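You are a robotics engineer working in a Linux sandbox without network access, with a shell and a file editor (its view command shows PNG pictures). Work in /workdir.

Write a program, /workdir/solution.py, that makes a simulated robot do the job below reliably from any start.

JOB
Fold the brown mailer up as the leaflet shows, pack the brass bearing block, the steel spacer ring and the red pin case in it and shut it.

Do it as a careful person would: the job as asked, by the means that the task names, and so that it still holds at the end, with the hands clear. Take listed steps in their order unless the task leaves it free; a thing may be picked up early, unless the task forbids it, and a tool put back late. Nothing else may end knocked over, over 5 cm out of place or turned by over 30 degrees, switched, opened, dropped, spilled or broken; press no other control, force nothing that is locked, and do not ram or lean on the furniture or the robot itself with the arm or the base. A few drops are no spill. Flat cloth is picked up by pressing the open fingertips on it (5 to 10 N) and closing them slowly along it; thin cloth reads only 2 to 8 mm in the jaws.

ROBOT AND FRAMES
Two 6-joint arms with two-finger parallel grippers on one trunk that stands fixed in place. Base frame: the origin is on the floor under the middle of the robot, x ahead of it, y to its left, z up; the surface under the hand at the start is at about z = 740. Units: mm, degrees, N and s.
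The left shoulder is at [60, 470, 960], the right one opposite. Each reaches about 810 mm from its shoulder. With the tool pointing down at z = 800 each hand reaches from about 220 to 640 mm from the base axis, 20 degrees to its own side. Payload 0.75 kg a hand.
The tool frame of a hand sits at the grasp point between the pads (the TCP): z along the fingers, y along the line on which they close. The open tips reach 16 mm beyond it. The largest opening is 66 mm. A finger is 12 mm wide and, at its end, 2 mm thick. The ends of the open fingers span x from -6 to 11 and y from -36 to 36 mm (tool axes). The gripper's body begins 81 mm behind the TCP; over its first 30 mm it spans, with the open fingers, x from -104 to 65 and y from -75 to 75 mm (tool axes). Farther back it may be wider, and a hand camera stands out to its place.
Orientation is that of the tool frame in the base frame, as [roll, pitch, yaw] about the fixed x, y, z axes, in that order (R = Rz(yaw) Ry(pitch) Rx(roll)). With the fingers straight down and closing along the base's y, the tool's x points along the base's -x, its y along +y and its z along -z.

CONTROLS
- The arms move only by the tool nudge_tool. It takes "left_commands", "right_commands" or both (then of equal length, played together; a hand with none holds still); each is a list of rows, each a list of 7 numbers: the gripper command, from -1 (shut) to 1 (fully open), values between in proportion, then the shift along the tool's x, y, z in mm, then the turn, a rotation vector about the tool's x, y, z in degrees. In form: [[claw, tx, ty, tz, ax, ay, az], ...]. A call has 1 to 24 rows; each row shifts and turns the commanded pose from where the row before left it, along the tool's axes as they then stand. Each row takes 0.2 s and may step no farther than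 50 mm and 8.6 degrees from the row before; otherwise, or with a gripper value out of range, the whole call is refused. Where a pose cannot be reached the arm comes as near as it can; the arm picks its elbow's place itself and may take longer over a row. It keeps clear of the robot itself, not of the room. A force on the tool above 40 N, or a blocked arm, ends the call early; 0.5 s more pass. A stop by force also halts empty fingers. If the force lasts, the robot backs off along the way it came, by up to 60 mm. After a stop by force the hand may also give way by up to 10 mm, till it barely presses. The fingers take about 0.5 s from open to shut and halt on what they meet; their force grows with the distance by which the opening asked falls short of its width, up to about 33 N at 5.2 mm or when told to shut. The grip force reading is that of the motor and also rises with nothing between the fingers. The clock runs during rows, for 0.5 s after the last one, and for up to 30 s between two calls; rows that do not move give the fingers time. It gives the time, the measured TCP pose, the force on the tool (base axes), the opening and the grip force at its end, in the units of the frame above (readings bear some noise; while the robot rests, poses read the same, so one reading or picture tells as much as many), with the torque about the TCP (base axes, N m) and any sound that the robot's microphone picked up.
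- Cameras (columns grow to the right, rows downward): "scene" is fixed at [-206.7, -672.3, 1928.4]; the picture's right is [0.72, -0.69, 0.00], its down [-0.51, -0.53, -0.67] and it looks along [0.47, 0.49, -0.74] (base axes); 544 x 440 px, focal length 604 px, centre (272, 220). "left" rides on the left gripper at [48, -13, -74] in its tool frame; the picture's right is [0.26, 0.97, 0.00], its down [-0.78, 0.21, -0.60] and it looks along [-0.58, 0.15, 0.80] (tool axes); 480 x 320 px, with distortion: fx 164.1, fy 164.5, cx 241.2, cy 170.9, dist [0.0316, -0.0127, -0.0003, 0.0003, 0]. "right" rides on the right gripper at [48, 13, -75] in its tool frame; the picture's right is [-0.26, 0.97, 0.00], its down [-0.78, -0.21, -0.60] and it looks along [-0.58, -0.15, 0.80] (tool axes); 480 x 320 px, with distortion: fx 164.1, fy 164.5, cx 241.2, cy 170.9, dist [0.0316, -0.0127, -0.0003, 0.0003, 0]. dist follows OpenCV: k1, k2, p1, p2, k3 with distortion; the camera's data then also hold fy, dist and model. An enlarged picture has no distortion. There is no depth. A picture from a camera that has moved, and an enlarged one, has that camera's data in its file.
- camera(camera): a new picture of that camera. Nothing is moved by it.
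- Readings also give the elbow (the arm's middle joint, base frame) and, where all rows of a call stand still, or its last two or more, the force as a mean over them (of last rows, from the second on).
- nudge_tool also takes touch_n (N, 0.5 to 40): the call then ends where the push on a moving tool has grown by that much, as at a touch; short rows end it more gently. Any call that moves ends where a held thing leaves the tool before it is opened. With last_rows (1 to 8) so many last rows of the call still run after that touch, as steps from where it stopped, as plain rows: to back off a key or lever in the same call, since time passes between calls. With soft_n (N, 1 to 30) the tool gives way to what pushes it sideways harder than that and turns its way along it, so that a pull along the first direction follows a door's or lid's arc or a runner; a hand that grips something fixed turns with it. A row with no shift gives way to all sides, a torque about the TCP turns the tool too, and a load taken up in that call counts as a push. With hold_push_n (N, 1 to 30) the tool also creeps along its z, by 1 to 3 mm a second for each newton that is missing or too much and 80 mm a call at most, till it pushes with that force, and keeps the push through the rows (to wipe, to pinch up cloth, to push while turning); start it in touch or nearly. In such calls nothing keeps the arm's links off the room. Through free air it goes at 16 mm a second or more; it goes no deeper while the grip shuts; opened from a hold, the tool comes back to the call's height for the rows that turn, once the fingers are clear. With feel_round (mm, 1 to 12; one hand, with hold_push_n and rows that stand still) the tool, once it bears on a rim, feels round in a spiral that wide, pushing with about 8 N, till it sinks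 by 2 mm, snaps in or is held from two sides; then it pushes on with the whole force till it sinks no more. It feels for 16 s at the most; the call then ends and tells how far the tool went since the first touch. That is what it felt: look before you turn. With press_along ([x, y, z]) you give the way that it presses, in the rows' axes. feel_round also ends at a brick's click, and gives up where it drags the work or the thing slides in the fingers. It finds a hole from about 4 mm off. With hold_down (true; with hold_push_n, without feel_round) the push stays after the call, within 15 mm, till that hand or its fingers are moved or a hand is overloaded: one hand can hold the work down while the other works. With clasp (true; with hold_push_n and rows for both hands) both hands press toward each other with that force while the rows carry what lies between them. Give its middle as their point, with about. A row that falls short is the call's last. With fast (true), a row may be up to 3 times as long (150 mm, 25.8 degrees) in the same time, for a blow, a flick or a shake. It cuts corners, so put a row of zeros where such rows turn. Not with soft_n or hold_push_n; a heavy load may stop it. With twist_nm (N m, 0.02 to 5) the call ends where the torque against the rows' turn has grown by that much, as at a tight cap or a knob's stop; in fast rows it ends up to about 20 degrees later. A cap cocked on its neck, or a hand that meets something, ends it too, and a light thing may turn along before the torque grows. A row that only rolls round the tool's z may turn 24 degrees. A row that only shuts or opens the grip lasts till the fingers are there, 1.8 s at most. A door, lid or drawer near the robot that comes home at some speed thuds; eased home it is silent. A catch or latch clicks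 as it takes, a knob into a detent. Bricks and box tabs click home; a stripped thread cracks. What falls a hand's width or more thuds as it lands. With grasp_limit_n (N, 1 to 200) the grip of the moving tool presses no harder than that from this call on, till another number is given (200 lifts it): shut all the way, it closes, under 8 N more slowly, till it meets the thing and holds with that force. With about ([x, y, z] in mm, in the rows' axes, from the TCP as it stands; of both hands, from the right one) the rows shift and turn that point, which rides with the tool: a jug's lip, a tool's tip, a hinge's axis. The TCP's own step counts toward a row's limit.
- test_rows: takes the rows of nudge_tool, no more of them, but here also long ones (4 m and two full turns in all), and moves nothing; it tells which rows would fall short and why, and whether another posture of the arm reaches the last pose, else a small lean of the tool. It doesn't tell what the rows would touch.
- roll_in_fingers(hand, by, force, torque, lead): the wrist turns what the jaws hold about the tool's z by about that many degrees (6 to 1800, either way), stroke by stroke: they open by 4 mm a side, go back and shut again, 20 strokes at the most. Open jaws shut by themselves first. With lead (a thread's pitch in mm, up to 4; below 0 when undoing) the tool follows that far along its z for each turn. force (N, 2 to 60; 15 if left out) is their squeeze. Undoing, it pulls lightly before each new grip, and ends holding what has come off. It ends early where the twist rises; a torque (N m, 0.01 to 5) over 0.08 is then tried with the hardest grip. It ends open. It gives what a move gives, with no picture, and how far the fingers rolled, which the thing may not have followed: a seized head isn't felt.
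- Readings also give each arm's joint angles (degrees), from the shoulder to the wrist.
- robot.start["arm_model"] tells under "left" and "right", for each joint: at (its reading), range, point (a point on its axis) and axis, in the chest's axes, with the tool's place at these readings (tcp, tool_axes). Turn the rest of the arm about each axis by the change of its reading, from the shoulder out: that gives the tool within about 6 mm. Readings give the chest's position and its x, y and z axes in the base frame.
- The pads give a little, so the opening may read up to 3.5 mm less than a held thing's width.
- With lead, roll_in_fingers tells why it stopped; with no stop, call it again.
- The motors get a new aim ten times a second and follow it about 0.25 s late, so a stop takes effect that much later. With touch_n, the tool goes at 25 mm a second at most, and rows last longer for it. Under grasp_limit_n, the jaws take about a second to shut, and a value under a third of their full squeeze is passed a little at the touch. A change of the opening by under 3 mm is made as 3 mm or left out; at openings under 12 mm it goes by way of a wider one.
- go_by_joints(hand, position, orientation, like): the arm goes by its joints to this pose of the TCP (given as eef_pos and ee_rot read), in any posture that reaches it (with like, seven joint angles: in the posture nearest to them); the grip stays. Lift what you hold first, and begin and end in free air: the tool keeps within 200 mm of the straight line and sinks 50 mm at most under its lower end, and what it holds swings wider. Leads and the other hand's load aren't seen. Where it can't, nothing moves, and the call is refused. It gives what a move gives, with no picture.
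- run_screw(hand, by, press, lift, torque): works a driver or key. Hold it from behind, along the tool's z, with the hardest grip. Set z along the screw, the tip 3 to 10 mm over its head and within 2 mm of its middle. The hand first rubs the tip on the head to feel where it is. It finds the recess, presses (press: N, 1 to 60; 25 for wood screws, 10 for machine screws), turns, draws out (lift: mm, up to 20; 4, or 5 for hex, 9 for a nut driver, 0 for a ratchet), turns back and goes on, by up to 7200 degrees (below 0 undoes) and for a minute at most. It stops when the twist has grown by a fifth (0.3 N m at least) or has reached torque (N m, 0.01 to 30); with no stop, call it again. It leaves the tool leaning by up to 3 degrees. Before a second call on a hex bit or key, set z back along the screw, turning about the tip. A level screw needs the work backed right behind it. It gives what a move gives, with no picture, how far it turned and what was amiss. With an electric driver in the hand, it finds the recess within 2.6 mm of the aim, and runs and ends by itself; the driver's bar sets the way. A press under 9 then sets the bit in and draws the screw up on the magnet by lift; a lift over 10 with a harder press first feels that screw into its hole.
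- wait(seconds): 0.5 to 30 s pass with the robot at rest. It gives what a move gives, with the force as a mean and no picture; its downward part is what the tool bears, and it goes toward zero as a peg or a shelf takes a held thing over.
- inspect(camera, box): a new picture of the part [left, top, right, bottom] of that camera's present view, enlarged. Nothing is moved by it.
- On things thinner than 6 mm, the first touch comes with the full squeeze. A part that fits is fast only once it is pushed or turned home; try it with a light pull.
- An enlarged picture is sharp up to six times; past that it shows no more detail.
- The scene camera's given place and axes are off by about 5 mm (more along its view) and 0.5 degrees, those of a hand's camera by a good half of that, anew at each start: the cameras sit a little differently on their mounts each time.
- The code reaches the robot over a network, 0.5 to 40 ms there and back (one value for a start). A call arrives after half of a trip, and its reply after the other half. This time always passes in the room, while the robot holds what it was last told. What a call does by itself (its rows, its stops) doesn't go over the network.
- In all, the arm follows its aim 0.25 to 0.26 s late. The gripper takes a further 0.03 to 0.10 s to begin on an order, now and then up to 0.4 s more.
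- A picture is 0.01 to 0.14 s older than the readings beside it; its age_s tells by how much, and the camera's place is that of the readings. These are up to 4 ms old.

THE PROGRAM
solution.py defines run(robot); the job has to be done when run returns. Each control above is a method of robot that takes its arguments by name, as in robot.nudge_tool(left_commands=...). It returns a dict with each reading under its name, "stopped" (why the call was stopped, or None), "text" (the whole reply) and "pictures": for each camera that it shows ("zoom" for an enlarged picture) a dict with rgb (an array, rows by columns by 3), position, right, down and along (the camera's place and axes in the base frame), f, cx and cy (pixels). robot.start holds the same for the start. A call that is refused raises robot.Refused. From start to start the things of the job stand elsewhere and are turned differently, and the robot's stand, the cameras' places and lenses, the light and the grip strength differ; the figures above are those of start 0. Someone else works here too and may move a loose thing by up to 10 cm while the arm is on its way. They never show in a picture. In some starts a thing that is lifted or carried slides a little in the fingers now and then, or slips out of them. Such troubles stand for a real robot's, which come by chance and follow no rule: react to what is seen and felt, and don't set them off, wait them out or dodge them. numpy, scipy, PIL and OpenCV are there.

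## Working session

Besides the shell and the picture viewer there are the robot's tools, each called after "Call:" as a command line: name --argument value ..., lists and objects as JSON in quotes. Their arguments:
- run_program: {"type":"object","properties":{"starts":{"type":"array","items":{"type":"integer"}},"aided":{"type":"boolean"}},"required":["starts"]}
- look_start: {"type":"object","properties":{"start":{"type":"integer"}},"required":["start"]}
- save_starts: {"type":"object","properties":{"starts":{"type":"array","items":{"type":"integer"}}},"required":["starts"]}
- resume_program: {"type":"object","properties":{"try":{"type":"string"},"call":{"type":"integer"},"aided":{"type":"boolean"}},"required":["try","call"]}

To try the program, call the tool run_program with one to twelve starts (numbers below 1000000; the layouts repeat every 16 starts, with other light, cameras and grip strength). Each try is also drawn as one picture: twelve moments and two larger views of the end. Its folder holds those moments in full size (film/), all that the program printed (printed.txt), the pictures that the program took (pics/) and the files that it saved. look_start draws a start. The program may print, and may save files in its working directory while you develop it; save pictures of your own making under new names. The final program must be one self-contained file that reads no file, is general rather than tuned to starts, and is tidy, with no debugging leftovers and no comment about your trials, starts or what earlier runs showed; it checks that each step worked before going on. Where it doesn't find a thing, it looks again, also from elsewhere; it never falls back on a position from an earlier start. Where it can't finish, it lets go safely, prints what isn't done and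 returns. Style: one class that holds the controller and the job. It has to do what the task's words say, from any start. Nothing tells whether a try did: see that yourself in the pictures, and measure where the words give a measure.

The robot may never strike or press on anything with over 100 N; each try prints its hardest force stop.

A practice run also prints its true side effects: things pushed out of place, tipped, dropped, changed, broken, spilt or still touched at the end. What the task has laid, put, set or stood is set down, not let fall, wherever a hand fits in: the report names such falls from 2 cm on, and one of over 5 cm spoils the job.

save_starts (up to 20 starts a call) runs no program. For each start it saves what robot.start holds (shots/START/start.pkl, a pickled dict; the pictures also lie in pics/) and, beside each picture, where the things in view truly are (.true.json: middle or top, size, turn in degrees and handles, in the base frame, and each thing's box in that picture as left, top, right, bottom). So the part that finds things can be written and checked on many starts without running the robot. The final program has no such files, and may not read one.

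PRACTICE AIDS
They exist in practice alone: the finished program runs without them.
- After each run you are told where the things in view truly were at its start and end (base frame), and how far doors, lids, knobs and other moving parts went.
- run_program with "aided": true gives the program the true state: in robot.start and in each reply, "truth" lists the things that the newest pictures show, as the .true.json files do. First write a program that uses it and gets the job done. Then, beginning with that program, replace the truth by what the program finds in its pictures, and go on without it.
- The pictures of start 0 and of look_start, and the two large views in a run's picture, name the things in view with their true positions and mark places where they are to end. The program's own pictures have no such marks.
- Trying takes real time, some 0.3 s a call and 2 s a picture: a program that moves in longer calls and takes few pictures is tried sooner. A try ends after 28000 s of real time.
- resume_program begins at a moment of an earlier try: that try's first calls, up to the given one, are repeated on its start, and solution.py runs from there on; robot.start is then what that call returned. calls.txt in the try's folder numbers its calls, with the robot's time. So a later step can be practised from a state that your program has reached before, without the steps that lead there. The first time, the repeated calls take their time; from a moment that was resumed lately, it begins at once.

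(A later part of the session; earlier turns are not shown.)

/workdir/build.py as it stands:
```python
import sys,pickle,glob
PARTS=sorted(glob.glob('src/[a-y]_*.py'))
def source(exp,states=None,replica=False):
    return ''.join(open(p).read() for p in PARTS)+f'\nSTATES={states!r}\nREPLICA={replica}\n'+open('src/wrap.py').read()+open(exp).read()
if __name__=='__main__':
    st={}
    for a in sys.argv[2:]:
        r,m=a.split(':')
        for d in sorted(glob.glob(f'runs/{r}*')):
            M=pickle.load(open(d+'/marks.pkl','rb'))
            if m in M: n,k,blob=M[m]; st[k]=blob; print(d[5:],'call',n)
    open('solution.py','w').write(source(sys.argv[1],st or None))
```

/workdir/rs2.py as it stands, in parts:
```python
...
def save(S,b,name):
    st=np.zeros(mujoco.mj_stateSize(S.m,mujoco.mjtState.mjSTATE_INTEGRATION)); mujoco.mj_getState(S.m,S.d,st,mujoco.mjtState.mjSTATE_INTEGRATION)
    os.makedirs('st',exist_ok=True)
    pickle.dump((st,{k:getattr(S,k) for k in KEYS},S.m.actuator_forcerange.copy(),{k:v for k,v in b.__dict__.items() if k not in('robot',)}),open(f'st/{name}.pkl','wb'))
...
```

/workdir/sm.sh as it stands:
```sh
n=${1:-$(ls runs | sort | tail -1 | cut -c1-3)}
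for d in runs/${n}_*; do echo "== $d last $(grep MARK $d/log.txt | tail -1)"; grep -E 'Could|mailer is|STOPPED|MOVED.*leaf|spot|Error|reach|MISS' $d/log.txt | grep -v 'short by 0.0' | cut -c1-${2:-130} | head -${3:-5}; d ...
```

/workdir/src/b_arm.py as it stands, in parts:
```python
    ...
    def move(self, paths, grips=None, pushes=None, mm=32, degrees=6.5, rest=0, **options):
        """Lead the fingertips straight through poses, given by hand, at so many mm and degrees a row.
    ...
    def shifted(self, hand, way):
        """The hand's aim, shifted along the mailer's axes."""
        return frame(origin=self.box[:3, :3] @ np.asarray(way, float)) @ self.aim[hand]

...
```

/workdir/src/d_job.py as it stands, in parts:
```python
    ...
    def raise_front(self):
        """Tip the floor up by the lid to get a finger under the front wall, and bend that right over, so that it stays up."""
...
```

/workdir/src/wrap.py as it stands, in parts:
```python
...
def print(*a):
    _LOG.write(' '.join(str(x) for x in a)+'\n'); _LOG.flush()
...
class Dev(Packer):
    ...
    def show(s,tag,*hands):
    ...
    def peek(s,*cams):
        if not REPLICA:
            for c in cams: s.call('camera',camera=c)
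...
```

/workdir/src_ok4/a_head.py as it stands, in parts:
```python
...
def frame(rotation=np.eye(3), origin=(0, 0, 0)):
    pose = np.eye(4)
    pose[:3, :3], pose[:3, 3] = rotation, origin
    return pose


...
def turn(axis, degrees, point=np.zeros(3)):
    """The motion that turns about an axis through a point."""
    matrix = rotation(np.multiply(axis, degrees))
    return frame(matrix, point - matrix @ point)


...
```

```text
truly, at the end (base frame, mm): brown mailer left wall top middle [445.0, 108.0, 815.0], turned to 84.9 degrees (shut 90.0, open 0.0); brown mailer right wall top middle [444.0, -103.0, 815.0], turned to 83.8 degrees (shut 90.0, open 0.0); brown mailer left outer wall middle [445.0, 111.0, 778.0], turned to 89.6 degrees (shut 90.0, open 0.0); brown mailer left lid wing middle [446.0, 100.0, 785.0], turned to 89.2 degrees (shut 90.0, open 0.0); brown mailer right outer wall middle [444.0, -106.0, 778.0], turned to 89.7 degrees (shut 90.0, open 0.0); brown mailer left inner wall middle [445.0, 104.0, 779.0], turned to 94.5 degrees (shut 90.0, open 0.0); brown mailer right lid wing middle [445.0, -95.0, 785.0], turned to 89.2 degrees (shut 90.0, open 0.0); brown mailer right inner wall middle [444.0, -99.0, 779.0], turned to 95.6 degrees (shut 90.0, open 0.0); brown mailer lid middle [445.0, 2.0, 812.0], turned to 91.0 degrees (shut 90.0, open 0.0); brown mailer back wall middle [511.0, 2.0, 778.0], turned to 91.0 degrees (shut 90.0, open 0.0); brown mailer tuck flap middle [381.0, 3.0, 777.0], turned to 88.7 degrees (shut 90.0, open 0.0); brown mailer front wall middle [378.0, 3.0, 778.0], turned to 89.3 degrees (shut 90.0, open 0.0); leaflet middle [752.0, 21.0, 873.0], turned -90.0 degrees
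truly, parts that move: brown mailer back wall turns from 90 (shut) to 0 (open) degrees: -0 at the start, -0.1 to 139.6 on the way, 91 at the end; brown mailer right back ear turns from 90 (shut) to 0 (open) degrees: 0 at the start, -1 to 131.4 on the way, 89.6 at the end; brown mailer right outer wall turns from 90 (shut) to 0 (open) degrees: -0 at the start, -0 to 90.4 on the way, 89.7 at the end; brown mailer left wall top turns from 90 (shut) to 0 (open) degrees: 0 at the start, 0 to 93 on the way, 84.9 at the end; brown mailer left outer wall turns from 90 (shut) to 0 (open) degrees: 0 at the start, 0 to 90.5 on the way, 89.6 at the end; brown mailer left front ear turns from 90 (shut) to 0 (open) degrees: -0 at the start, -23.3 to 155 on the way, 89.6 at the end; brown mailer lid turns from 90 (shut) to 0 (open) degrees: -0 at the start, -2 to 91 on the way, 91 at the end; brown mailer left inner wall turns from 90 (shut) to 0 (open) degrees: 0 at the start, 0 to 116.8 on the way, 94.5 at the end

start 27: the program ran to its end; ended at 929 s after 635 calls; force stops 0; side effects: none; picture: runs/059_start27/film.png
truly, at the start (base frame, mm): brown mailer middle [305.0, 45.0, 741.0], turned -92.0 degrees; brass bearing block middle [540.0, -294.0, 748.0], turned -170.0 degrees; brown mailer inside top [309.0, 45.0, 743.0], turned -92.0 degrees; steel spacer ring middle [427.0, 271.0, 748.0], turned 80.0 degrees; red pin case middle [559.0, 289.0, 749.0], turned 139.0 degrees; brown mailer left inner wall middle [313.0, 269.0, 741.0], turned to 0.0 degrees (shut 90.0, open 0.0); brown mailer left wall top middle [311.0, 230.0, 741.0], turned to 0.0 degrees (shut 90.0, open 0.0); brown mailer left back ear middle [411.0, 177.0, 741.0], turned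 to 0.0 degrees (shut 90.0, open 0.0); brown mailer right outer wall middle [300.0, -99.0, 741.0], turned to -0.0 degrees (shut 90.0, open 0.0); brown mailer right wall top middle [299.0, -139.0, 741.0], turned to 0.0 degrees (shut 90.0, open 0.0); brown mailer left outer wall middle [310.0, 190.0, 741.0], turned to 0.0 degrees (shut 90.0, open 0.0); brown mailer right front ear middle [199.0, -86.0, 741.0], turned to -0.0 degrees (shut 90.0, open 0.0); brown mailer left lid wing middle [514.0, 163.0, 741.0], turned to 0.0 degrees (shut 90.0, open 0.0); brown mailer right inner wall middle [298.0, -179.0, 741.0], turned to 0.0 degrees (shut 90.0, open 0.0); brown mailer right back ear middle [402.0, -93.0, 741.0], turned to 0.0 degrees (shut 90.0, open 0.0); brown mailer front wall middle [202.0, 49.0, 741.0], turned to 0.0 degrees (shut 90.0, open 0.0)
truly, at the end (base frame, mm): brown mailer left wall top middle [460.0, 104.0, 814.0], turned to 93.9 degrees (shut 90.0, open 0.0); brown mailer right wall top middle [457.0, -107.0, 814.0], turned to 92.2 degrees (shut 90.0, open 0.0); brown mailer left outer wall middle [460.0, 107.0, 778.0], turned to 89.6 degrees (shut 90.0, open 0.0); brown mailer left lid wing middle [460.0, 96.0, 785.0], turned to 89.2 degrees (shut 90.0, open 0.0); brown mailer right outer wall middle [457.0, -110.0, 778.0], turned to 89.6 degrees (shut 90.0, open 0.0); brown mailer left inner wall middle [460.0, 100.0, 778.0], turned to 85.6 degrees (shut 90.0, open 0.0); brown mailer right lid wing middle [458.0, -99.0, 785.0], turned to 89.2 degrees (shut 90.0, open 0.0); brown mailer right inner wall middle [457.0, -103.0, 778.0], turned to 87.2 degrees (shut 90.0, open 0.0); brown mailer lid middle [459.0, -1.0, 812.0], turned to 91.0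 degrees (shut 90.0, open 0.0); brown mailer front wall middle [392.0, -1.0, 778.0], turned to 89.3 degrees (shut 90.0, open 0.0); brown mailer tuck flap middle [395.0, -1.0, 777.0], turned to 88.7 degrees (shut 90.0, open 0.0); brown mailer back wall middle [524.0, -2.0, 778.0], turned to 91.0 degrees (shut 90.0, open 0.0); leaflet middle [799.0, -50.0, 873.0], turned -90.0 degrees
truly, parts that move: brown mailer left inner wall turns from 90 (shut) to 0 (open) degrees: 0 at the start, -0.2 to 111.2 on the way, 85.6 at the end; brown mailer left wall top turns from 90 (shut) to 0 (open) degrees: 0 at the start, -0.3 to 97.3 on the way, 93.9 at the end; brown mailer left back ear turns from 90 (shut) to 0 (open) degrees: 0 at the start, -7.6 to 135 on the way, 89.6 at the end; brown mailer right outer wall turns from 90 (shut) to 0 (open) degrees: -0 at the start, -0.3 to 90.4 on the way, 89.6 at the end; brown mailer right wall top turns from 90 (shut) to 0 (open) degrees: 0 at the start, 0 to 98.4 on the way, 92.2 at the end; brown mailer left outer wall turns from 90 (shut) to 0 (open) degrees: 0 at the start, 0 to 90.5 on the way, 89.6 at the end; brown mailer right front ear turns from 90 (shut) to 0 (open) degrees: -0 at the start, -10.9 to 141.4 on the way, 89.6 at the end; brown mailer left lid wing turns from 90 (shut) to 0 (open) degrees: 0 at the start, 0 to 119.4 on the way, 89.2 at the end

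start 47: the program ran to its end; ended at 932 s after 626 calls; force stops 0; side effects: none; picture: runs/059_start47/film.png
truly, at the start (base frame, mm): brown mailer middle [274.0, 1.0, 741.0], turned -114.0 degrees; brass bearing block middle [569.0, -214.0, 748.0], turned -145.0 degrees; brown mailer inside top [278.0, -1.0, 743.0], turned -114.0 degrees; steel spacer ring middle [520.0, 371.0, 748.0], turned -120.0 degrees; red pin case middle [541.0, 213.0, 749.0], turned -148.0 degrees; brown mailer right lid wing middle [411.0, -197.0, 741.0], turned to 0.0 degrees (shut 90.0, open 0.0); brown mailer lid middle [461.0, -83.0, 741.0], turned to -0.0 degrees (shut 90.0, open 0.0); brown mailer back wall middle [369.0, -41.0, 741.0], turned to -0.0 degrees (shut 90.0, open 0.0); brown mailer right back ear middle [312.0, -164.0, 741.0], turned to 0.0 degrees (shut 90.0, open 0.0); brown mailer tuck flap middle [550.0, -123.0, 741.0], turned to -0.0 degrees (shut 90.0, open 0.0); brown mailer right outer wall middle [215.0, -131.0, 741.0], turned to -0.0 degrees (shut 90.0, open 0.0); brown mailer left lid wing middle [513.0, 31.0, 741.0], turned to 0.0 degrees (shut 90.0, open 0.0); brown mailer right wall top middle [199.0, -168.0, 741.0], turned to 0.0 degrees (shut 90.0, open 0.0); brown mailer left wall top middle [350.0, 170.0, 741.0], turned to 0.0 degrees (shut 90.0, open 0.0); brown mailer left outer wall middle [334.0, 133.0, 741.0], turned to 0.0 degrees (shut 90.0, open 0.0); brown mailer left back ear middle [423.0, 82.0, 741.0], turned to 0.0 degrees (shut 90.0, open 0.0)
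truly, at the end (base frame, mm): brown mailer left wall top middle [445.0, 108.0, 814.0], turned to 90.5 degrees (shut 90.0, open 0.0); brown mailer right wall top middle [438.0, -102.0, 814.0], turned to 91.0 degrees (shut 90.0, open 0.0); brown mailer left outer wall middle [445.0, 111.0, 778.0], turned to 89.6 degrees (shut 90.0, open 0.0); brown mailer right outer wall middle [437.0, -106.0, 778.0], turned to 89.6 degrees (shut 90.0, open 0.0); brown mailer left lid wing middle [445.0, 100.0, 785.0], turned to 89.2 degrees (shut 90.0, open 0.0); brown mailer left inner wall middle [445.0, 104.0, 778.0], turned to 89.0 degrees (shut 90.0, open 0.0); brown mailer right lid wing middle [438.0, -94.0, 785.0], turned to 89.2 degrees (shut 90.0, open 0.0); brown mailer right inner wall middle [438.0, -98.0, 778.0], turned to 88.5 degrees (shut 90.0, open 0.0); brown mailer lid middle [442.0, 3.0, 812.0], turned to 91.0 degrees (shut 90.0, open 0.0); brown mailer back wall middle [507.0, 0.0, 778.0], turned to 91.0 degrees (shut 90.0, open 0.0); brown mailer tuck flap middle [377.0, 5.0, 777.0], turned to 88.7 degrees (shut 90.0, open 0.0); brown mailer front wall middle [374.0, 5.0, 778.0], turned to 89.3 degrees (shut 90.0, open 0.0); leaflet middle [747.0, 61.0, 873.0], turned -92.0 degrees
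truly, parts that move: brown mailer right lid wing turns from 90 (shut) to 0 (open) degrees: 0 at the start, -0.1 to 114.6 on the way, 89.2 at the end; brown mailer lid turns from 90 (shut) to 0 (open) degrees: -0 at the start, -2.5 to 91 on the way, 91 at the end; brown mailer back wall turns from 90 (shut) to 0 (open) degrees: -0 at the start, -0 to 140.5 on the way, 91 at the end; brown mailer right back ear turns from 90 (shut) to 0 (open) degrees: 0 at the start, -1.1 to 131.4 on the way, 89.6 at the end; brown mailer tuck flap turns from 90 (shut) to 0 (open) degrees: -0 at the start, -0.2 to 115.6 on the way, 88.7 at the end; brown mailer right outer wall turns from 90 (shut) to 0 (open) degrees: -0 at the start, -0 to 90.4 on the way, 89.6 at the end; brown mailer left lid wing turns from 90 (shut) to 0 (open) degrees: 0 at the start, 0 to 115.6 on the way, 89.2 at the end; brown mailer right wall top turns from 90 (shut) to 0 (open) degrees: 0 at the start, 0 to 98.6 on the way, 91 at the end

start 36: the program ran to its end; ended at 746 s after 503 calls; force stops 1, the hardest at 40 N; side effects: none; picture: runs/059_start36/film.png
truly, at the start (base frame, mm): brown mailer middle [270.0, 2.0, 741.0], turned -77.0 degrees; brass bearing block middle [349.0, -355.0, 748.0], turned 102.0 degrees; brown mailer inside top [274.0, 3.0, 743.0], turned -77.0 degrees; steel spacer ring middle [420.0, 278.0, 748.0], turned -100.0 degrees; red pin case middle [428.0, 399.0, 749.0], turned 162.0 degrees; brown mailer right outer wall middle [303.0, -139.0, 741.0], turned to -0.0 degrees (shut 90.0, open 0.0); brown mailer right back ear middle [400.0, -106.0, 741.0], turned to 0.0 degrees (shut 90.0, open 0.0); brown mailer right wall top middle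 [313.0, -178.0, 741.0], turned to 0.0 degrees (shut 90.0, open 0.0); brown mailer right inner wall middle [322.0, -216.0, 741.0], turned to 0.0 degrees (shut 90.0, open 0.0); brown mailer left back ear middle [337.0, 157.0, 741.0], turned to 0.0 degrees (shut 90.0, open 0.0); brown mailer right front ear middle [202.0, -153.0, 741.0], turned to -0.0 degrees (shut 90.0, open 0.0); brown mailer left outer wall middle [236.0, 143.0, 741.0], turned to 0.0 degrees (shut 90.0, open 0.0); brown mailer back wall middle [370.0, 26.0, 741.0], turned to -0.0 degrees (shut 90.0, open 0.0); brown mailer left wall top middle [227.0, 182.0, 741.0], turned to 0.0 degrees (shut 90.0, open 0.0); brown mailer left inner wall middle [218.0, 220.0, 741.0], turned to 0.0 degrees (shut 90.0, open 0.0); brown mailer right lid wing middle [498.0, -72.0, 741.0], turned to 0.0 degrees (shut 90.0, open 0.0)
truly, at the end (base frame, mm): brown mailer middle [457.0, 10.0, 741.0], turned -91.0 degrees; brass bearing block middle [473.0, -431.0, 748.0], turned 40.0 degrees; brown mailer inside top [461.0, 10.0, 743.0], turned -91.0 degrees; steel spacer ring middle [551.0, 442.0, 748.0], turned -79.0 degrees; red pin case middle [380.0, 438.0, 749.0], turned 140.0 degrees; brown mailer left lid wing middle [525.0, 133.0, 880.0], turned to 8.9 degrees (shut 90.0, open 0.0); brown mailer right inner wall middle [454.0, -205.0, 781.0], turned to -14.6 degrees (shut 90.0, open 0.0); brown mailer right lid wing middle [526.0, -115.0, 880.0], turned to 0.9 degrees (shut 90.0, open 0.0); brown mailer left wall top middle [458.0, 115.0, 815.0], turned to 80.8 degrees (shut 90.0, open 0.0); brown mailer right wall top middle [455.0, -172.0, 759.0], turned to 35.9 degrees (shut 90.0, open 0.0); brown mailer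 left outer wall middle [458.0, 118.0, 778.0], turned to 89.7 degrees (shut 90.0, open 0.0); brown mailer left inner wall middle [458.0, 111.0, 780.0], turned to 98.5 degrees (shut 90.0, open 0.0); brown mailer right outer wall middle [455.0, -134.0, 749.0], turned to 11.7 degrees (shut 90.0, open 0.0); brown mailer right back ear middle [494.0, -102.0, 778.0], turned to 78.0 degrees (shut 90.0, open 0.0); brown mailer right front ear middle [419.0, -99.0, 776.0], turned to 80.5 degrees (shut 90.0, open 0.0); brown mailer tuck flap middle [531.0, 9.0, 977.0], turned to 0.0 degrees (shut 90.0, open 0.0)
truly, parts that move: brown mailer right outer wall turns from 90 (shut) to 0 (open) degrees: -0 at the start, -0 to 90.3 on the way, 11.7 at the end; brown mailer right back ear turns from 90 (shut) to 0 (open) degrees: 0 at the start, -1 to 134 on the way, 78 at the end; brown mailer right wall top turns from 90 (shut) to 0 (open) degrees: 0 at the start, -0.1 to 66.5 on the way, 35.9 at the end; brown mailer right inner wall turns from 90 (shut) to 0 (open) degrees: 0 at the start, -30.2 to 11.6 on the way, -14.6 at the end; brown mailer left back ear turns from 90 (shut) to 0 (open) degrees: 0 at the start, -8.4 to 131.6 on the way, 89.6 at the end; brown mailer right front ear turns from 90 (shut) to 0 (open) degrees: -0 at the start, -11.5 to 141.9 on the way, 80.5 at the end; brown mailer left outer wall turns from 90 (shut) to 0 (open) degrees: 0 at the start, 0 to 90.4 on the way, 89.7 at the end; brown mailer back wall turns from 90 (shut) to 0 (open) degrees: -0 at the start, -0 to 140.1 on the way, 88 at the end
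```

```bash
cd /workdir; bash sm.sh 059 150 6; grep -h NEAR runs/059*/log.txt | cut -c1-90 | sort | awk '{k=$5 $6 $7; if(!(k in m)||$2<m[k]) m[k]=$2; n[k]++} END{for(k in m) print m[k],n[k],k}'
```

```text
== runs/059_start10 last MARK 19 649 t 961.6
The mailer is folded, packed and shut.
== runs/059_start13 last MARK 19 629 t 938.5
The mailer is folded, packed and shut.
== runs/059_start17 last MARK 19 708 t 1051.4
   spot 79 red p False [358.2 302.2  85. ] [456.0, 319.0, 749.0] -94.0 0
   spot 81 red p False [358.2 302.2  85. ] [456.0, 319.0, 749.0] -94.0 0
Could not raise the front wall: the front panel stands at -0 degrees
The mailer is folded, packed and shut.
== runs/059_start18 last MARK 19 661 t 967.0
   spot 487 red p False [457.6  55.1   0.6] [453.0, 57.0, 752.0] -179.0 0
   spot 498 red p False [457.6  55.1   0.6] [453.0, 57.0, 752.0] -179.0 0
   spot 504 red p False [457.6  55.1   0.6] [453.0, 57.0, 752.0] -179.0 0
   spot 506 red p False [457.6  55.1   0.6] [453.0, 57.0, 752.0] -179.0 0
   spot 509 red p False [457.6  55.1   0.6] [453.0, 57.0, 752.0] -179.0 0
   spot 512 red p True [460.5  69.  159. ] [453.0, 57.0, 752.0] -179.0 0
== runs/059_start19 last MARK 11 443 t 663.9
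   NOTE 460 left hand out of reach, approached as far as the arm can row 8 (row 8: the arm would meet the robot's body; short by 6.0 mm and 2.0 degree
   NOTE 461 left hand out of reach, approached as far as the arm can row 1 (row 1: the arm would meet the robot's body; short by 18.0 mm and 5.0 degre
Could not pack the steel spacer ring: a move was stopped: row 1 (row 1: the arm would meet the robot's body; short by 18.0 mm and 5.0 degrees)
   spot 480 steel False [469.2 436.5   0. ] [240.0, -13.0, 748.0] 95.0 0
   spot 482 steel False [469.2 436.5   0. ] [240.0, -13.0, 748.0] 95.0 0
   NOTE 495 left hand out of reach, approached as far as the arm can row 1 (row 1: the arm would meet the robot's body; short by 22.0 mm and 0.0 degre
== runs/059_start27 last MARK 19 634 t 928.9
The mailer is folded, packed and shut.
== runs/059_start30 last MARK 19 631 t 936.8
The mailer is folded, packed and shut.
== runs/059_start36 last MARK 9 353 t 539.5
Could not fold the right side wall: the mailer is not where it should be
STOPPED stopped in row 10 (right hand): the held thing left the tool; the commanded pose is now the measured one
STOPPED stopped in row 5 (right hand): the held thing left the tool; the commanded pose is now the measured one
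STOPPED stopped in row 4 (right hand): the force on the tool passed its limit at 40 N (the readings are from after the stop); the commanded pose is no
Could not fold the right side wall: a move was stopped: stopped in row 4 (right hand): the force on the tool passed its limit at 40 N (the readings ar
Could not fold the right side wall: the right tabs did not click home
== runs/059_start44 last MARK 19 681 t 1013.6
STOPPED stopped in row 1 (left hand): the held thing left the tool; the commanded pose is now the measured one
Could not set the red pin case aside: a move was stopped: stopped in row 1 (left hand): the held thing left the tool; the commanded pose is now the me
The mailer is folded, packed and shut.
== runs/059_start47 last MARK 19 625 t 932.2
The mailer is folded, packed and shut.
== runs/059_start5 last MARK 19 663 t 980.8
STOPPED stopped in row 1 (right hand): the held thing left the tool; the commanded pose is now the measured one
Could not set the brass bearing block aside: a move was stopped: stopped in row 1 (right hand): the held thing left the tool; the commanded pose is no
The mailer is folded, packed and shut.
== runs/059_start7 last MARK 5 148 t 196.4
Could not raise the front wall: the mailer is not where it should be
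   NOTE 217 right hand out of reach, approached as far as the arm can row 4 (row 4: the arm would meet the robot's body; short by 27.0 mm and 0.0 degr
Could not raise the front wall: a move was stopped: row 4 (row 4: the arm would meet the robot's body; short by 27.0 mm and 0.0 degrees)
TROUBLE 6 @ ['raise_front:931', 'pinch_lid:864', 'reach:703']
   NOTE 233 right hand out of reach, approached as far as the arm can row 4 (row 4: the arm would meet the robot's body; short by 26.0 mm and 0.0 degr
Could not raise the front wall: a move was stopped: row 4 (row 4: the arm would meet the robot's body; short by 26.0 mm and 0.0 degrees)
-26 3 ['_run_code','set_aside','pick']
22 1 ['_run_code','fold_ears','fold_ear']
```

```bash
cd /workdir && echo S7; awk '/MARK 5/{f=1} f' runs/059_start7/log.txt | cut -c1-190 | head -16; echo S17; awk '/MARK 5/{f=1} /MARK 6/{f=0} f' runs/059_start17/log.txt | cut -c1-190 | head -18; echo S19; awk '/MARK 11/{f=1} f' runs/059_start19/log.txt | cut -c1-190 | head -12; echo S36; awk '/MARK 9/{f=1} f' runs/059_start36/log.txt | cut -c1-190 | head -14; grep -h NEAR runs/059*/log.txt
```

```text
S7
MARK 5 148 t 196.4
160 fit 0.04 x 460(-3) y -16(+2) yaw -11(+1)
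162 tipped    l[-124  21  77] e[0.7 -1.7 0.4] f[-5 9 3] g66 r[146 -78 125] e[-1.9 0.6 1.3] f[-13 -3  5] g2 box(2,-1,0) tilt6 B62 lid-1 lw9
174 fit 0.05 x 468(-2) y -21(+1) yaw -13(+1) F 8(-4)
176 broken    l[-99 20 38] e[-5.3 -2.4 -3.3] f[-1 -1 3] g66 r[-29 -76  1] e[2.4 -1. -0.7] f[-1 -2 16] g0 box(4,-1,-1) F23 B75
186 fit 0.06 x 522(-2) y -46(+2) yaw -14(+1) F 5(-2)
187 132       l[1 30 58] e[4.1 7.8 -2.2] f[-18 13  2] g66 r[-29 -77  1] e[-0.4 2.  0.4] f[1 2 18] g0 box(3,-1,-1) F7 B73
189 fit 9.00 x 506(-18~3) y -40(+8) yaw -10(+5)
Could not raise the front wall: the mailer is not where it should be
TROUBLE 6 @ ['raise_front:955', 'glance:730']
190 all       l[20 27 58] e[4.7 7.4 -2.2] f[-16 15  2] g66 r[-19 -77  1] e[-0.3 2.1 0.4] f[1 1 18] g0 box(19,-5,-5) F7 B73 lw9
202 fit 9.00 x 473(+50~2) y -244(+0~3) yaw -75(-148) F 14(+4~3) B 86(+21~4) lid 11(+12~4) lw 53(+44~2)
214 fit 0.14 x 421(-2) y -243(+1) yaw -106(-179) F 34(+24) B 85(+20~5) lid 6(+7~6) lw 46(+37~2)
   NOTE 217 right hand out of reach, approached as far as the arm can row 4 (row 4: the arm would meet the robot's body; short by 27.0 mm and 0.0 degrees)
Could not raise the front wall: a move was stopped: row 4 (row 4: the arm would meet the robot's body; short by 27.0 mm and 0.0 degrees)
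TROUBLE 6 @ ['raise_front:931', 'pinch_lid:864', 'reach:703']
S17
MARK 5 204 t 272.7
216 fit 0.03 x 458(-1) y -18(+2) yaw -11(+0)
218 tipped    l[-122  24  77] e[0.7 -1.2 0.2] f[-5 8 2] g66 r[149 -77 126] e[-1.2 0.2 2.9] f[-10 -3  5] g2 box(1,-3,-0) tilt7 B62 lid-0
230 fit 0.03 x 469(+6) y -23(+2) yaw -13(+0) F -0(-10~2)
Could not raise the front wall: the front panel stands at -0 degrees
TROUBLE 6 @ ['raise_front:946', 'require:762']
231 all       l[-109  19  23] e[1.6 -2.6 -1.7] f[-2 4 1] g66 r[-34 -74  4] e[-0.1 1.3 -0.8] f[-1 -4 19] g0 box(-5,-3,-0) F10 B76 lw9
243 fit 0.01 x 463(-1) y -22(+3) yaw -13(+1) F -0(-0) B 75(-0) lid 2(+1) lw 10(+1)
255 fit 0.01 x 460(-1) y -18(+3) yaw -11(+0)
257 tipped    l[-127  24  77] e[-1.9 -1.2 -0.3] f[-4 8 1] g66 r[156 -76 120] e[0.3 0.7 1.3] f[-4 -1 2] g2 box(2,-3,-0) tilt10 F0 B62
269 fit 0.01 x 462(-1) y -21(+3) yaw -13(+1) F 14(+1)
271 broken    l[-97 20 39] e[-3.6 -2.5 -2.5] f[1 -2 2] g66 r[-23 -75  4] e[1.6 1.1 0.2] f[-1 -3 18] g0 box(3,-3,-1) F21 B75
281 fit 0.01 x 467(-1) y -19(+4) yaw -14(+0) F 18(+1)
282 132       l[-4 19 61] e[-1.5 -3.  0.9] f[-13  9  5] g66 r[28 -94  3] e[3.8 -0.2 -0.8] f[-1 0 16] g0 box(15,-1,-7) F114
284 fit 0.03 x 481(-1) y -21(+3) yaw -20(+1)
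286 152       l[6 14 50] e[-3.9 -8.4 3.9] f[-18  7  9] g66 r[27 -93  4] e[5.5 0.2 0.3] f[0 0 15] g0 box(8,-1,-4) F140 lfe-8 rfe-8
288 held      l[7 13 49] e[-2.7 -8.5 2.7] f[-12  3  8] g66 r[27 -93  3] e[5.2 -0.2 -0.8] f[0 0 17] g0 box(9,-2,-4) lfe-12 rfe-12
296 fit 0.02 x 487(-1) y -20(+4) yaw -25(+0) F 83(-0) B 73(-0)
S19
MARK 11 443 t 663.9
455 down      l[524 351  6] e[-1.2 -0.1 0.5] f[2 0 4] g66 box(6,1,1) rT83 rI97
   NOTE 460 left hand out of reach, approached as far as the arm can row 8 (row 8: the arm would meet the robot's body; short by 6.0 mm and 2.0 degrees)
   NOTE 461 left hand out of reach, approached as far as the arm can row 1 (row 1: the arm would meet the robot's body; short by 18.0 mm and 5.0 degrees)
Could not pack the steel spacer ring: a move was stopped: row 1 (row 1: the arm would meet the robot's body; short by 18.0 mm and 5.0 degrees)
TROUBLE 12 @ ['pack:1277', 'travel:250', 'move:285']
462 all       l[16 329 33] e[0. 0. 0.] f[12 10 1] g49 r[-166 -25 201] e[-0.2 -0.1 1. ] f[1 -1 1] g66 box(6,1,1) F89 B89 lfe90 lbe90 lw17 lO90 lT86 lI93 rfe90 rbe90 rw-3 rO90 rT83 rI97
   MOVED 464 steel [234.0, -14.0, 775.0] [240.0, -13.0, 748.0] 95.0 0
475 fit 0.06 x 511(-2) y -193(-5) yaw 60(-1) F 92(+2) B 86(-3) lid 5(+5) lw 18(+0)
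   spot 480 steel False [469.2 436.5   0. ] [240.0, -13.0, 748.0] 95.0 0
   spot 482 steel False [469.2 436.5   0. ] [240.0, -13.0, 748.0] 95.0 0
   NOTE 495 left hand out of reach, approached as far as the arm can row 1 (row 1: the arm would meet the robot's body; short by 22.0 mm and 0.0 degrees)
S36
MARK 9 353 t 539.5
361 clamp     l[-62 53 52] e[2.2 1.2 -3.1] f[5 -4 14] g2 box(3,5,0) F90 lid1
366 fit 0.00 x 452(-1) y 1(-4) yaw -1(-1)
368 tipped    l[-56 49 74] e[0.7 -0.5 -1.6] f[-8 7 1] g2 r[-14 -265  55] e[-0.1 0.6 -1.1] f[1 0 3] g66 box(1,2,1) tilt10 
371 lowered   l[-67 51 52] e[-0.  0.7 -3.3] f[0 0 12] g2 r[-14 -223  31] e[0.4 0.5 -0.3] f[-5 -2 4] g66 box(-1,4,1) rO4 rT2 rI2
372 scoop     r[-7 -218  29] e[7. -12.8 -2.2] f[-6 -5 4] g66 box(-0,6,2) 
373 up        r[-12 -73 145] e[3.5 -3.8 0.5] f[-7 -8 2] g66 box(-0,6,2) rfe90 rbe90 rO90 rT10 rI9
377 fit 0.05 x 453(+1) y 4(-3) yaw 0(-1) rO 48(+1) rT 1(+0~2)
380 flat      r[-3 -115  83] e[5.7 -3.4 4.4] f[-3 -6 6] g66 box(-1,3,1) B88 rT66 rI12
387 fit 0.23 x 451(-1) y 7(-3) yaw 1(+0) B 36(-51~3) F 92(+2)
Could not fold the right side wall: the mailer is not where it should be
TROUBLE 10 @ ['fold_side:1116', 'glance:730']
388 all       l[4 275 200] e[0.2 -1.8 0.2] f[9 -2 -1] g66 r[-3 -116  83] e[4.9 -0.7 4.5] f[-3 -5 4] g66 box(1,3,-0) F90 B88 lfe90 lbe90 lw9 lO90 lT80 lI99 rfe90 rbe90 rO90 rT66 rI10
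399 fit 0.07 x 450(-0) y 76(-3) yaw -8(+0) F 92(+2) B 88(+1) lid -0(-1) lw 7(-2) rT 5(-32~6) rI 6(+4~6)
   NEAR 11 r 58 ['_run_code', 'set_aside', 'pick']
   NEAR 1 l 82 ['_run_code', 'set_aside', 'pick']
   NEAR 22 r 245 ['_run_code', 'fold_ears', 'fold_ear']
   NEAR -26 l 26 ['_run_code', 'set_aside', 'pick']
```

```bash
cd /workdir && awk '/MARK 9/{f=1} /MARK 11/{f=0} f' runs/059_start19/log.txt | cut -c1-190; grep -h "fit" runs/059*/log.txt | awk '{for(i=4;i<NF;i++) if(match($(i+1),/\([-+][0-9]+/)){e=substr($(i+1),RSTART+1,RLENGTH-1)+0; if(e>11||e<-11){print; break}}}' | cut -c1-170 | head -20
```

```text
MARK 9 355 t 544.1
363 clamp     l[-64 51 56] e[0.4 -1.5 0.3] f[-4 1 14] g3 box(1,4,0) lid1
368 fit 0.00 x 452(+1) y -1(-5) yaw -1(-1)
370 tipped    l[-55 51 78] e[1.6 -1.6 2. ] f[-9 7 3] g2 r[-13 -263  52] e[-0.6 0.2 -4.6] f[0 -1 2] g66 box(-0,6,2) tilt10 
373 lowered   l[-63 52 56] e[4.1 -0.3 0.5] f[3 -2 13] g2 r[-12 -225  29] e[2.5 -2. -1.8] f[-5 -4 6] g66 box(3,9,2) rO3
374 scoop     r[-6 -217  29] e[8.4 -11.6 -2.1] f[-9 -11 10] g66 box(3,9,2) rT2 rI2
375 up        r[-11 -74 143] e[3.8 -5. -1.8] f[-7 -9 2] g66 box(3,9,3) lI99 rfe90 rbe90 rO90 rT9 rI7
379 fit 0.05 x 456(+1) y 2(-5) yaw 1(-1) rO 48(+2) rT 2(+1~2)
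382 flat      r[-1 -116  83] e[7.2 -5.  4.5] f[-4 -8 4] g66 box(-1,5,0) rT63 rI12
389 fit 0.15 x 456(+1) y 4(-5) yaw 1(-0) B 39(-49~5) F 93(+4)
397 rolled    r[-11 -102  33] e[-0.6 4.3 3.1] f[-6 -8 5] g28 box(-1,2,0) rT98 rI64
399 squeezed  r[-11 -102  33] e[-1.4 6.2 6.1] f[-10 -12 10] g26 box(-1,2,0) rT89 rI75
401 back      r[-8 -106  33] e[1.8 -2.3 5.9] f[4 6 2] g9 box(1,3,1) rT71 rI109
   NOTE 402 heard click, click
403 sheared   r[-8 -111  30] e[2.3 1.7 3.3] f[-6 -11 13] g19 box(1,3,1) rT80 rI100
416 fit 0.03 x 460(+2) y -1(-5) yaw 1(-0) F 92(+3) B 90(+1) rO 90(+0)
MARK 10 417 t 634.4
423 seat      l[-9 99 75] e[1.4 -0.7 -0.7] f[0 -2 17] g0 r[-9 -100  77] e[1.1 -0.2 1.4] f[0 1 21] g0 box(-1,6,0) lT86 lI94 rT94 rI86
430 fit 0.39 x 497(-16) y -136(+52) yaw -30(-91) F 91(+1) B 90(+0~3) lid -1(-1~4)
442 fit 0.06 x 511(-2) y -193(-5) yaw 60(-1) F 92(+3) B 88(-1) lid 2(+2) lw 17(-0)
396 fit 0.02 x 455(-2) y 2(-5) yaw 2(-0) rO 47(-43) rT 2(+1~2)
373 fit 0.03 x 454(+3) y 5(-0) yaw 2(-0) rO 47(-43) rT 2(+1~2)
379 fit 0.03 x 452(+2) y 4(-0) yaw 1(+0) rO 47(-43) rT 2(+0~2)
389 fit 0.15 x 456(+1) y 4(-5) yaw 1(-0) B 39(-49~5) F 93(+4)
430 fit 0.39 x 497(-16) y -136(+52) yaw -30(-91) F 91(+1) B 90(+0~3) lid -1(-1~4)
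373 fit 0.06 x 454(+1) y 5(-1) yaw 0(-2) rO 48(-42) rT -3(-5~2)
378 fit 0.04 x 452(-1) y 4(+0) yaw 0(-1) rO 48(-43) rT -0(-1~2)
387 fit 0.23 x 451(-1) y 7(-3) yaw 1(+0) B 36(-51~3) F 92(+2)
399 fit 0.07 x 450(-0) y 76(-3) yaw -8(+0) F 92(+2) B 88(+1) lid -0(-1) lw 7(-2) rT 5(-32~6) rI 6(+4~6)
447 fit 0.12 x 470(-1) y 41(-3) yaw -9(-0) F 86(-4) B 88(-0) lid 0(+0) lw 9(+0) rT 9(-28~6) rI 3(+17~6)
427 fit 0.06 x 453(-1) y 4(+1) yaw 1(+0) rO 47(-44) rT 2(+1)
437 fit 0.00 x 455(+1) y 4(-1) yaw 1(+0) B 87(-0) F 72(-18)
  8 fit 0.00 x 276(+2) y 16(+15) yaw -24(-0)
380 fit 0.11 x 456(-0~2) y 8(+2) yaw 1(+0) B 48(-40~5) F 71(-18)
  8 fit 0.00 x 296(-4) y 5(-15) yaw -13(+0)
412 fit 0.05 x 453(+2) y 6(+1) yaw 1(-0) rO 47(-43) rT 3(+1~2)
189 fit 9.00 x 506(-18~3) y -40(+8) yaw -10(+5)
202 fit 9.00 x 473(+50~2) y -244(+0~3) yaw -75(-148) F 14(+4~3) B 86(+21~4) lid 11(+12~4) lw 53(+44~2)
214 fit 0.14 x 421(-2) y -243(+1) yaw -106(-179) F 34(+24) B 85(+20~5) lid 6(+7~6) lw 46(+37~2)
230 fit 0.14 x 421(-2) y -243(+1) yaw -106(-179) F 35(+25) B 87(+21~4) lid 4(+5~6) lw 57(+48~3)
```

```bash
cd /workdir
cat > dev/h1.py <<'E'
class Done(Exception): pass
def experiment(b):
    H='right'
    def check(tag):
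        low=b.aim[H]; b.move({H:[low,b.shifted(H,16*Z)]}); b.peek('scene'); t=b.tilt
        print('CHECK',tag,'tilt',t,'lift',round(b.lift,1))
        return low,t>1.5 or b.lift>1.5
    def wiggle(low,deg,force):
        b.move({H:low},mm=8); 
        b.move({H:[low@turn(Z,a) for a in (0,deg,-deg,0)]},pushes={H:-force*Z},degrees=8)
    def tests(*a,**k):
        low,h=check('first')
        if h: b.peek(H)
        for f in (0,14,14,17,17,20,20):
            if f:
                b.move({H:low},mm=8); b.move({H:low},pushes={H:-f*Z}); b.show('press',H); _,h=check(f'press {f}')
            for deg,force in ((12,3),(24,3),(24,6)):
                if h: wiggle(low,deg,force); _,h=check(f'wiggle {deg} {force}')
            if h: break
        b.show('end',H); raise Done
    b.let_go=tests
    try: b.raise_front()
    except Done: pass
E
python3 build.py dev/h1.py 059_start7:5
```

```text
059_start7 call 148
```

Call:
resume_program --try "059_start7" --call 148 --aided true

```text
start 7: the program ran to its end; ended at 253 s after 43 calls; force stops 0; side effects: sample box front is still touched; picture: runs/060_start7/film.png
truly, at the start (base frame, mm): brown mailer middle [273.0, -67.0, 741.0], turned -94.0 degrees; brass bearing block middle [398.0, -409.0, 748.0], turned -21.0 degrees; brown mailer inside top [277.0, -67.0, 743.0], turned -94.0 degrees; steel spacer ring middle [375.0, 348.0, 748.0], turned 83.0 degrees; red pin case middle [524.0, 370.0, 749.0], turned -155.0 degrees; brown mailer left inner wall middle [287.0, 157.0, 741.0], turned to 0.0 degrees (shut 90.0, open 0.0); brown mailer left wall top middle [285.0, 118.0, 741.0], turned to 0.0 degrees (shut 90.0, open 0.0); brown mailer left outer wall middle [282.0, 78.0, 741.0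], turned to 0.0 degrees (shut 90.0, open 0.0); brown mailer left back ear middle [383.0, 61.0, 741.0], turned to 0.0 degrees (shut 90.0, open 0.0); brown mailer back wall middle [376.0, -73.0, 741.0], turned to -0.0 degrees (shut 90.0, open 0.0); brown mailer front wall middle [170.0, -60.0, 741.0], turned to 0.0 degrees (shut 90.0, open 0.0); brown mailer left front ear middle [180.0, 75.0, 741.0], turned to -0.0 degrees (shut 90.0, open 0.0); brown mailer right outer wall middle [263.0, -211.0, 741.0], turned to -0.0 degrees (shut 90.0, open 0.0); brown mailer right back ear middle [365.0, -208.0, 741.0], turned to 0.0 degrees (shut 90.0, open 0.0); brown mailer left lid wing middle [485.0, 44.0, 741.0], turned to 0.0 degrees (shut 90.0, open 0.0); brown mailer right front ear middle [162.0, -195.0, 741.0], turned to -0.0 degrees (shut 90.0, open 0.0)
truly, at the end (base frame, mm): brown mailer middle [479.0, -17.0, 744.0], turned -105.0 degrees; brass bearing block middle [398.0, -409.0, 748.0], turned -21.0 degrees; brown mailer inside top [483.0, -18.0, 745.0], turned -105.0 degrees; steel spacer ring middle [385.0, 433.0, 748.0], turned 103.0 degrees; red pin case middle [558.0, 431.0, 749.0], turned -41.0 degrees; brown mailer front wall middle [381.0, 10.0, 755.0], turned to 11.1 degrees (shut 90.0, open 0.0); brown mailer right outer wall middle [442.0, -157.0, 744.0], turned to 0.4 degrees (shut 90.0, open 0.0); brown mailer right front ear middle [347.0, -121.0, 755.0], turned to 1.2 degrees (shut 90.0, open 0.0); brown mailer right wall top middle [431.0, -195.0, 745.0], turned to 0.0 degrees (shut 90.0, open 0.0); brown mailer right back ear middle [520.0, -167.0, 774.0], turned to -1.0 degrees (shut 90.0, open 0.0); brown mailer left front ear middle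 [417.0, 140.0, 755.0], turned to 0.6 degrees (shut 90.0, open 0.0); brown mailer right inner wall middle [421.0, -233.0, 745.0], turned to 0.0 degrees (shut 90.0, open 0.0); brown mailer back wall middle [556.0, -37.0, 776.0], turned to 72.4 degrees (shut 90.0, open 0.0); brown mailer right lid wing middle [556.0, -166.0, 872.0], turned to 0.8 degrees (shut 90.0, open 0.0); brown mailer left outer wall middle [517.0, 124.0, 744.0], turned to 0.0 degrees (shut 90.0, open 0.0); brown mailer lid middle [588.0, -46.0, 871.0], turned to 0.5 degrees (shut 90.0, open 0.0)
truly, parts that move: brown mailer left inner wall turns from 90 (shut) to 0 (open) degrees: 0 at the start, 0 to 0.5 on the way, 0.4 at the end; brown mailer left wall top turns from 90 (shut) to 0 (open) degrees: 0 at the start, 0 to 0.7 on the way, 0.5 at the end; brown mailer left outer wall turns from 90 (shut) to 0 (open) degrees: 0 at the start, 0 to 0.5 on the way, 0 at the end; brown mailer left back ear turns from 90 (shut) to 0 (open) degrees: 0 at the start, -9 to 0.3 on the way, -1 at the end; brown mailer back wall turns from 90 (shut) to 0 (open) degrees: -0 at the start, -0 to 140.4 on the way, 72.4 at the end; brown mailer front wall turns from 90 (shut) to 0 (open) degrees: 0 at the start, 0 to 21.8 on the way, 11.1 at the end; brown mailer left front ear turns from 90 (shut) to 0 (open) degrees: -0 at the start, -0 to 1.1 on the way, 0.6 at the end; brown mailer right outer wall turns from 90 (shut) to 0 (open) degrees: -0 at the start, -0.1 to 1.9 on the way, 0.4 at the end
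```

```bash
cd /workdir && cut -c1-200 runs/060_start7/log.txt; ls runs/060_start7/pics | tail -12 | tr '\n' ' '
```

```text
160 fit 0.04 x 458(-3) y -16(+2) yaw -11(+0)
162 tipped    l[-122  22  78] e[0.9 -1.9 1. ] f[-4 9 2] g66 r[148 -79 127] e[-1.  0.2 3.3] f[-12 -4  5] g2 box(4,-1,-0) tilt6 B62 lid-0 lw9
174 fit 0.06 x 465(-3) y -19(+1) yaw -13(+0) F 8(-4)
176 broken    l[-99 20 37] e[-5.1 -2. -4.1] f[-2 -1 4] g66 r[-27 -77  2] e[2.8 -0.9 0.1] f[-2 -2 18] g0 box(6,-1,-2) F22 B75
CHECK first tilt 4 lift 4.6
CHECK wiggle 12 3 tilt 3 lift 3.6
CHECK wiggle 24 3 tilt 3 lift 3.6
CHECK wiggle 24 6 tilt 2 lift 2.6
191 end       r[-32 -74 21] e[-2.5 2.9 2.9] f[6 5 -7] g1 box(13,5,-2) tilt2 F11 B72
time 253.4
207_scene.json 207_scene.png 209_scene.json 209_scene.png 210_right.json 210_right.png 214_scene.json 214_scene.png 218_scene.json 218_scene.png 222_scene.json 222_scene.png 
```

```bash
cd /workdir && python3 - <<'E'
from PIL import Image
a=Image.open('runs/060_start7/pics/210_right.png'); print(a.size)
b=a.crop((160,110,320,240)).resize((640,520),Image.BICUBIC)
o=Image.new('RGB',(1120,520)); o.paste(a,(0,0)); o.paste(b,(480,0)); o.save('pics/a.png')
E
```

```text
(480, 320)
```

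View /workdir/pics/a.png

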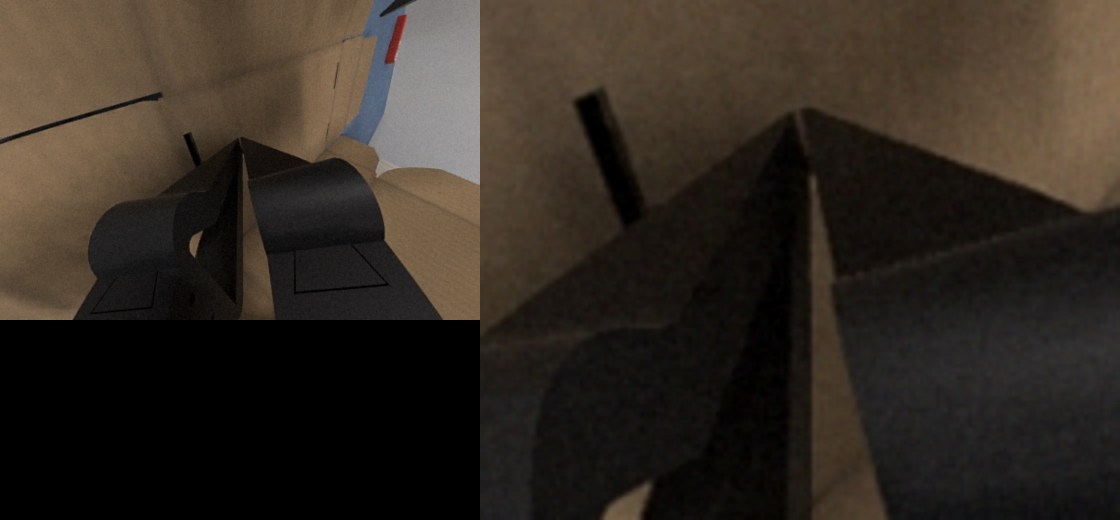

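```bash
cd /workdir && cat > dev/h1.py <<'E'
class Done(Exception): pass
def experiment(b):
    H='right'
    def state(tag):
        b.peek('scene'); print('CHECK',tag,'tilt',b.tilt,'lift',round(b.lift,1),'g',b.now[H+'_grip_width'],b.now[H+'_gripper_force'])
        return b.tilt>1.5 or b.lift>1.5
    def tests(*a,**k):
        low=b.aim[H]; b.move({H:[low,b.shifted(H,20*Z)]}); up=b.aim[H]; h=state('first')
        for g in (6,16,30):
            if h: b.move({H:frame(origin=g*.35*Z)@up},{H:g},rest=2); h=state(f'open {g}')
        for ax,a in ((X,25),(X,-25),(Y,25),(Y,-25)):
            if h: b.move({H:frame(origin=40*Z)@up@turn(ax,a)},{H:0}); h=state(f'turn {ax} {a}')
        if not h:
          for f in (10,12,14,14,17,17,20,20):
            b.move({H:up},{H:0}); b.move({H:low},mm=6); b.move({H:low},pushes={H:-f*Z}); b.show('press',H); b.move({H:[low,up]}); h=state(f'press {f}')
            for g in (6,16,30):
                if h: b.move({H:frame(origin=g*.35*Z)@up},{H:g},rest=2); h=state(f'open {g}')
            if h: break
        b.show('end',H); raise Done
    b.let_go=tests
    try: b.raise_front()
    except Done: pass
E
python3 build.py dev/h1.py 059_start7:5
```

```text
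059_start7 call 148
```

Call:
resume_program --try "059_start7" --call 148 --aided true

```text
start 7: the program ran to its end; ended at 249 s after 44 calls; force stops 0; side effects: sample box front is still touched; picture: runs/061_start7/film.png
truly, at the start (base frame, mm): brown mailer middle [273.0, -67.0, 741.0], turned -94.0 degrees; brass bearing block middle [398.0, -409.0, 748.0], turned -21.0 degrees; brown mailer inside top [277.0, -67.0, 743.0], turned -94.0 degrees; steel spacer ring middle [375.0, 348.0, 748.0], turned 83.0 degrees; red pin case middle [524.0, 370.0, 749.0], turned -155.0 degrees; brown mailer left inner wall middle [287.0, 157.0, 741.0], turned to 0.0 degrees (shut 90.0, open 0.0); brown mailer left wall top middle [285.0, 118.0, 741.0], turned to 0.0 degrees (shut 90.0, open 0.0); brown mailer left outer wall middle [282.0, 78.0, 741.0], turned to 0.0 degrees (shut 90.0, open 0.0); brown mailer left back ear middle [383.0, 61.0, 741.0], turned to 0.0 degrees (shut 90.0, open 0.0); brown mailer back wall middle [376.0, -73.0, 741.0], turned to -0.0 degrees (shut 90.0, open 0.0); brown mailer front wall middle [170.0, -60.0, 741.0], turned to 0.0 degrees (shut 90.0, open 0.0); brown mailer left front ear middle [180.0, 75.0, 741.0], turned to -0.0 degrees (shut 90.0, open 0.0); brown mailer right outer wall middle [263.0, -211.0, 741.0], turned to -0.0 degrees (shut 90.0, open 0.0); brown mailer right back ear middle [365.0, -208.0, 741.0], turned to 0.0 degrees (shut 90.0, open 0.0); brown mailer left lid wing middle [485.0, 44.0, 741.0], turned to 0.0 degrees (shut 90.0, open 0.0); brown mailer right front ear middle [162.0, -195.0, 741.0], turned to -0.0 degrees (shut 90.0, open 0.0)
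truly, at the end (base frame, mm): brown mailer middle [487.0, -19.0, 743.0], turned -100.0 degrees; brass bearing block middle [398.0, -409.0, 748.0], turned -21.0 degrees; brown mailer inside top [491.0, -20.0, 745.0], turned -100.0 degrees; steel spacer ring middle [385.0, 433.0, 748.0], turned 103.0 degrees; red pin case middle [558.0, 431.0, 749.0], turned -41.0 degrees; brown mailer front wall middle [387.0, -1.0, 753.0], turned to 11.2 degrees (shut 90.0, open 0.0); brown mailer right front ear middle [364.0, -134.0, 753.0], turned to 1.2 degrees (shut 90.0, open 0.0); brown mailer right outer wall middle [461.0, -162.0, 743.0], turned to 0.3 degrees (shut 90.0, open 0.0); brown mailer left front ear middle [412.0, 131.0, 753.0], turned to 0.7 degrees (shut 90.0, open 0.0); brown mailer right wall top middle [454.0, -201.0, 744.0], turned to 0.0 degrees (shut 90.0, open 0.0); brown mailer right back ear middle [543.0, -167.0, 773.0], turned to -1.0 degrees (shut 90.0, open 0.0); brown mailer right inner wall middle [447.0, -240.0, 744.0], turned to 0.0 degrees (shut 90.0, open 0.0); brown mailer back wall middle [568.0, -34.0, 775.0], turned to 67.0 degrees (shut 90.0, open 0.0); brown mailer left outer wall middle [513.0, 123.0, 743.0], turned to 0.0 degrees (shut 90.0, open 0.0); brown mailer right lid wing middle [587.0, -164.0, 868.0], turned to -1.3 degrees (shut 90.0, open 0.0); brown mailer lid middle [608.0, -41.0, 867.0], turned to 0.5 degrees (shut 90.0, open 0.0)
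truly, parts that move: brown mailer left inner wall turns from 90 (shut) to 0 (open) degrees: 0 at the start, 0 to 0.4 on the way, 0.4 at the end; brown mailer left wall top turns from 90 (shut) to 0 (open) degrees: 0 at the start, 0 to 0.5 on the way, 0.5 at the end; brown mailer left outer wall turns from 90 (shut) to 0 (open) degrees: 0 at the start, 0 to 0.2 on the way, 0 at the end; brown mailer left back ear turns from 90 (shut) to 0 (open) degrees: 0 at the start, -1.1 to 0 on the way, -1 at the end; brown mailer back wall turns from 90 (shut) to 0 (open) degrees: -0 at the start, -0 to 79.2 on the way, 67 at the end; brown mailer front wall turns from 90 (shut) to 0 (open) degrees: 0 at the start, 0 to 22.2 on the way, 11.2 at the end; brown mailer left front ear turns from 90 (shut) to 0 (open) degrees: -0 at the start, -0 to 0.7 on the way, 0.7 at the end; brown mailer right outer wall turns from 90 (shut) to 0 (open) degrees: -0 at the start, -0 to 1.5 on the way, 0.3 at the end
```

```bash
cd /workdir && cut -c1-200 runs/061_start7/log.txt | tail -n +4
```

```text
176 broken    l[-98 19 38] e[-4.8 -2.7 -3.5] f[0 -2 3] g66 r[-28 -77  1] e[2.1 -0.8 -0.6] f[-2 -3 17] g0 box(6,-0,-2) F22 B75
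CHECK first tilt 4 lift 4.6 g 0.9 0.0
CHECK open 6 tilt 4 lift 4.6 g 6.1 0.1
CHECK open 16 tilt 3 lift 4.6 g 15.9 0.1
CHECK open 30 tilt 3 lift 4.6 g 29.9 0.0
CHECK turn [1. 0. 0.] 25 tilt 3 lift 3.6 g 0.0 0.0
CHECK turn [1. 0. 0.] -25 tilt 3 lift 3.6 g 0.0 0.0
CHECK turn [0. 1. 0.] 25 tilt 2 lift 1.6 g 0.0 0.0
CHECK turn [0. 1. 0.] -25 tilt 1 lift 1.6 g 0.0 0.0
192 end       r[-31 -75 64] e[-0.4 1.4 1.7] f[4 4 -2] g0 box(18,5,3) F11 B67 MISS8
time 248.7
```

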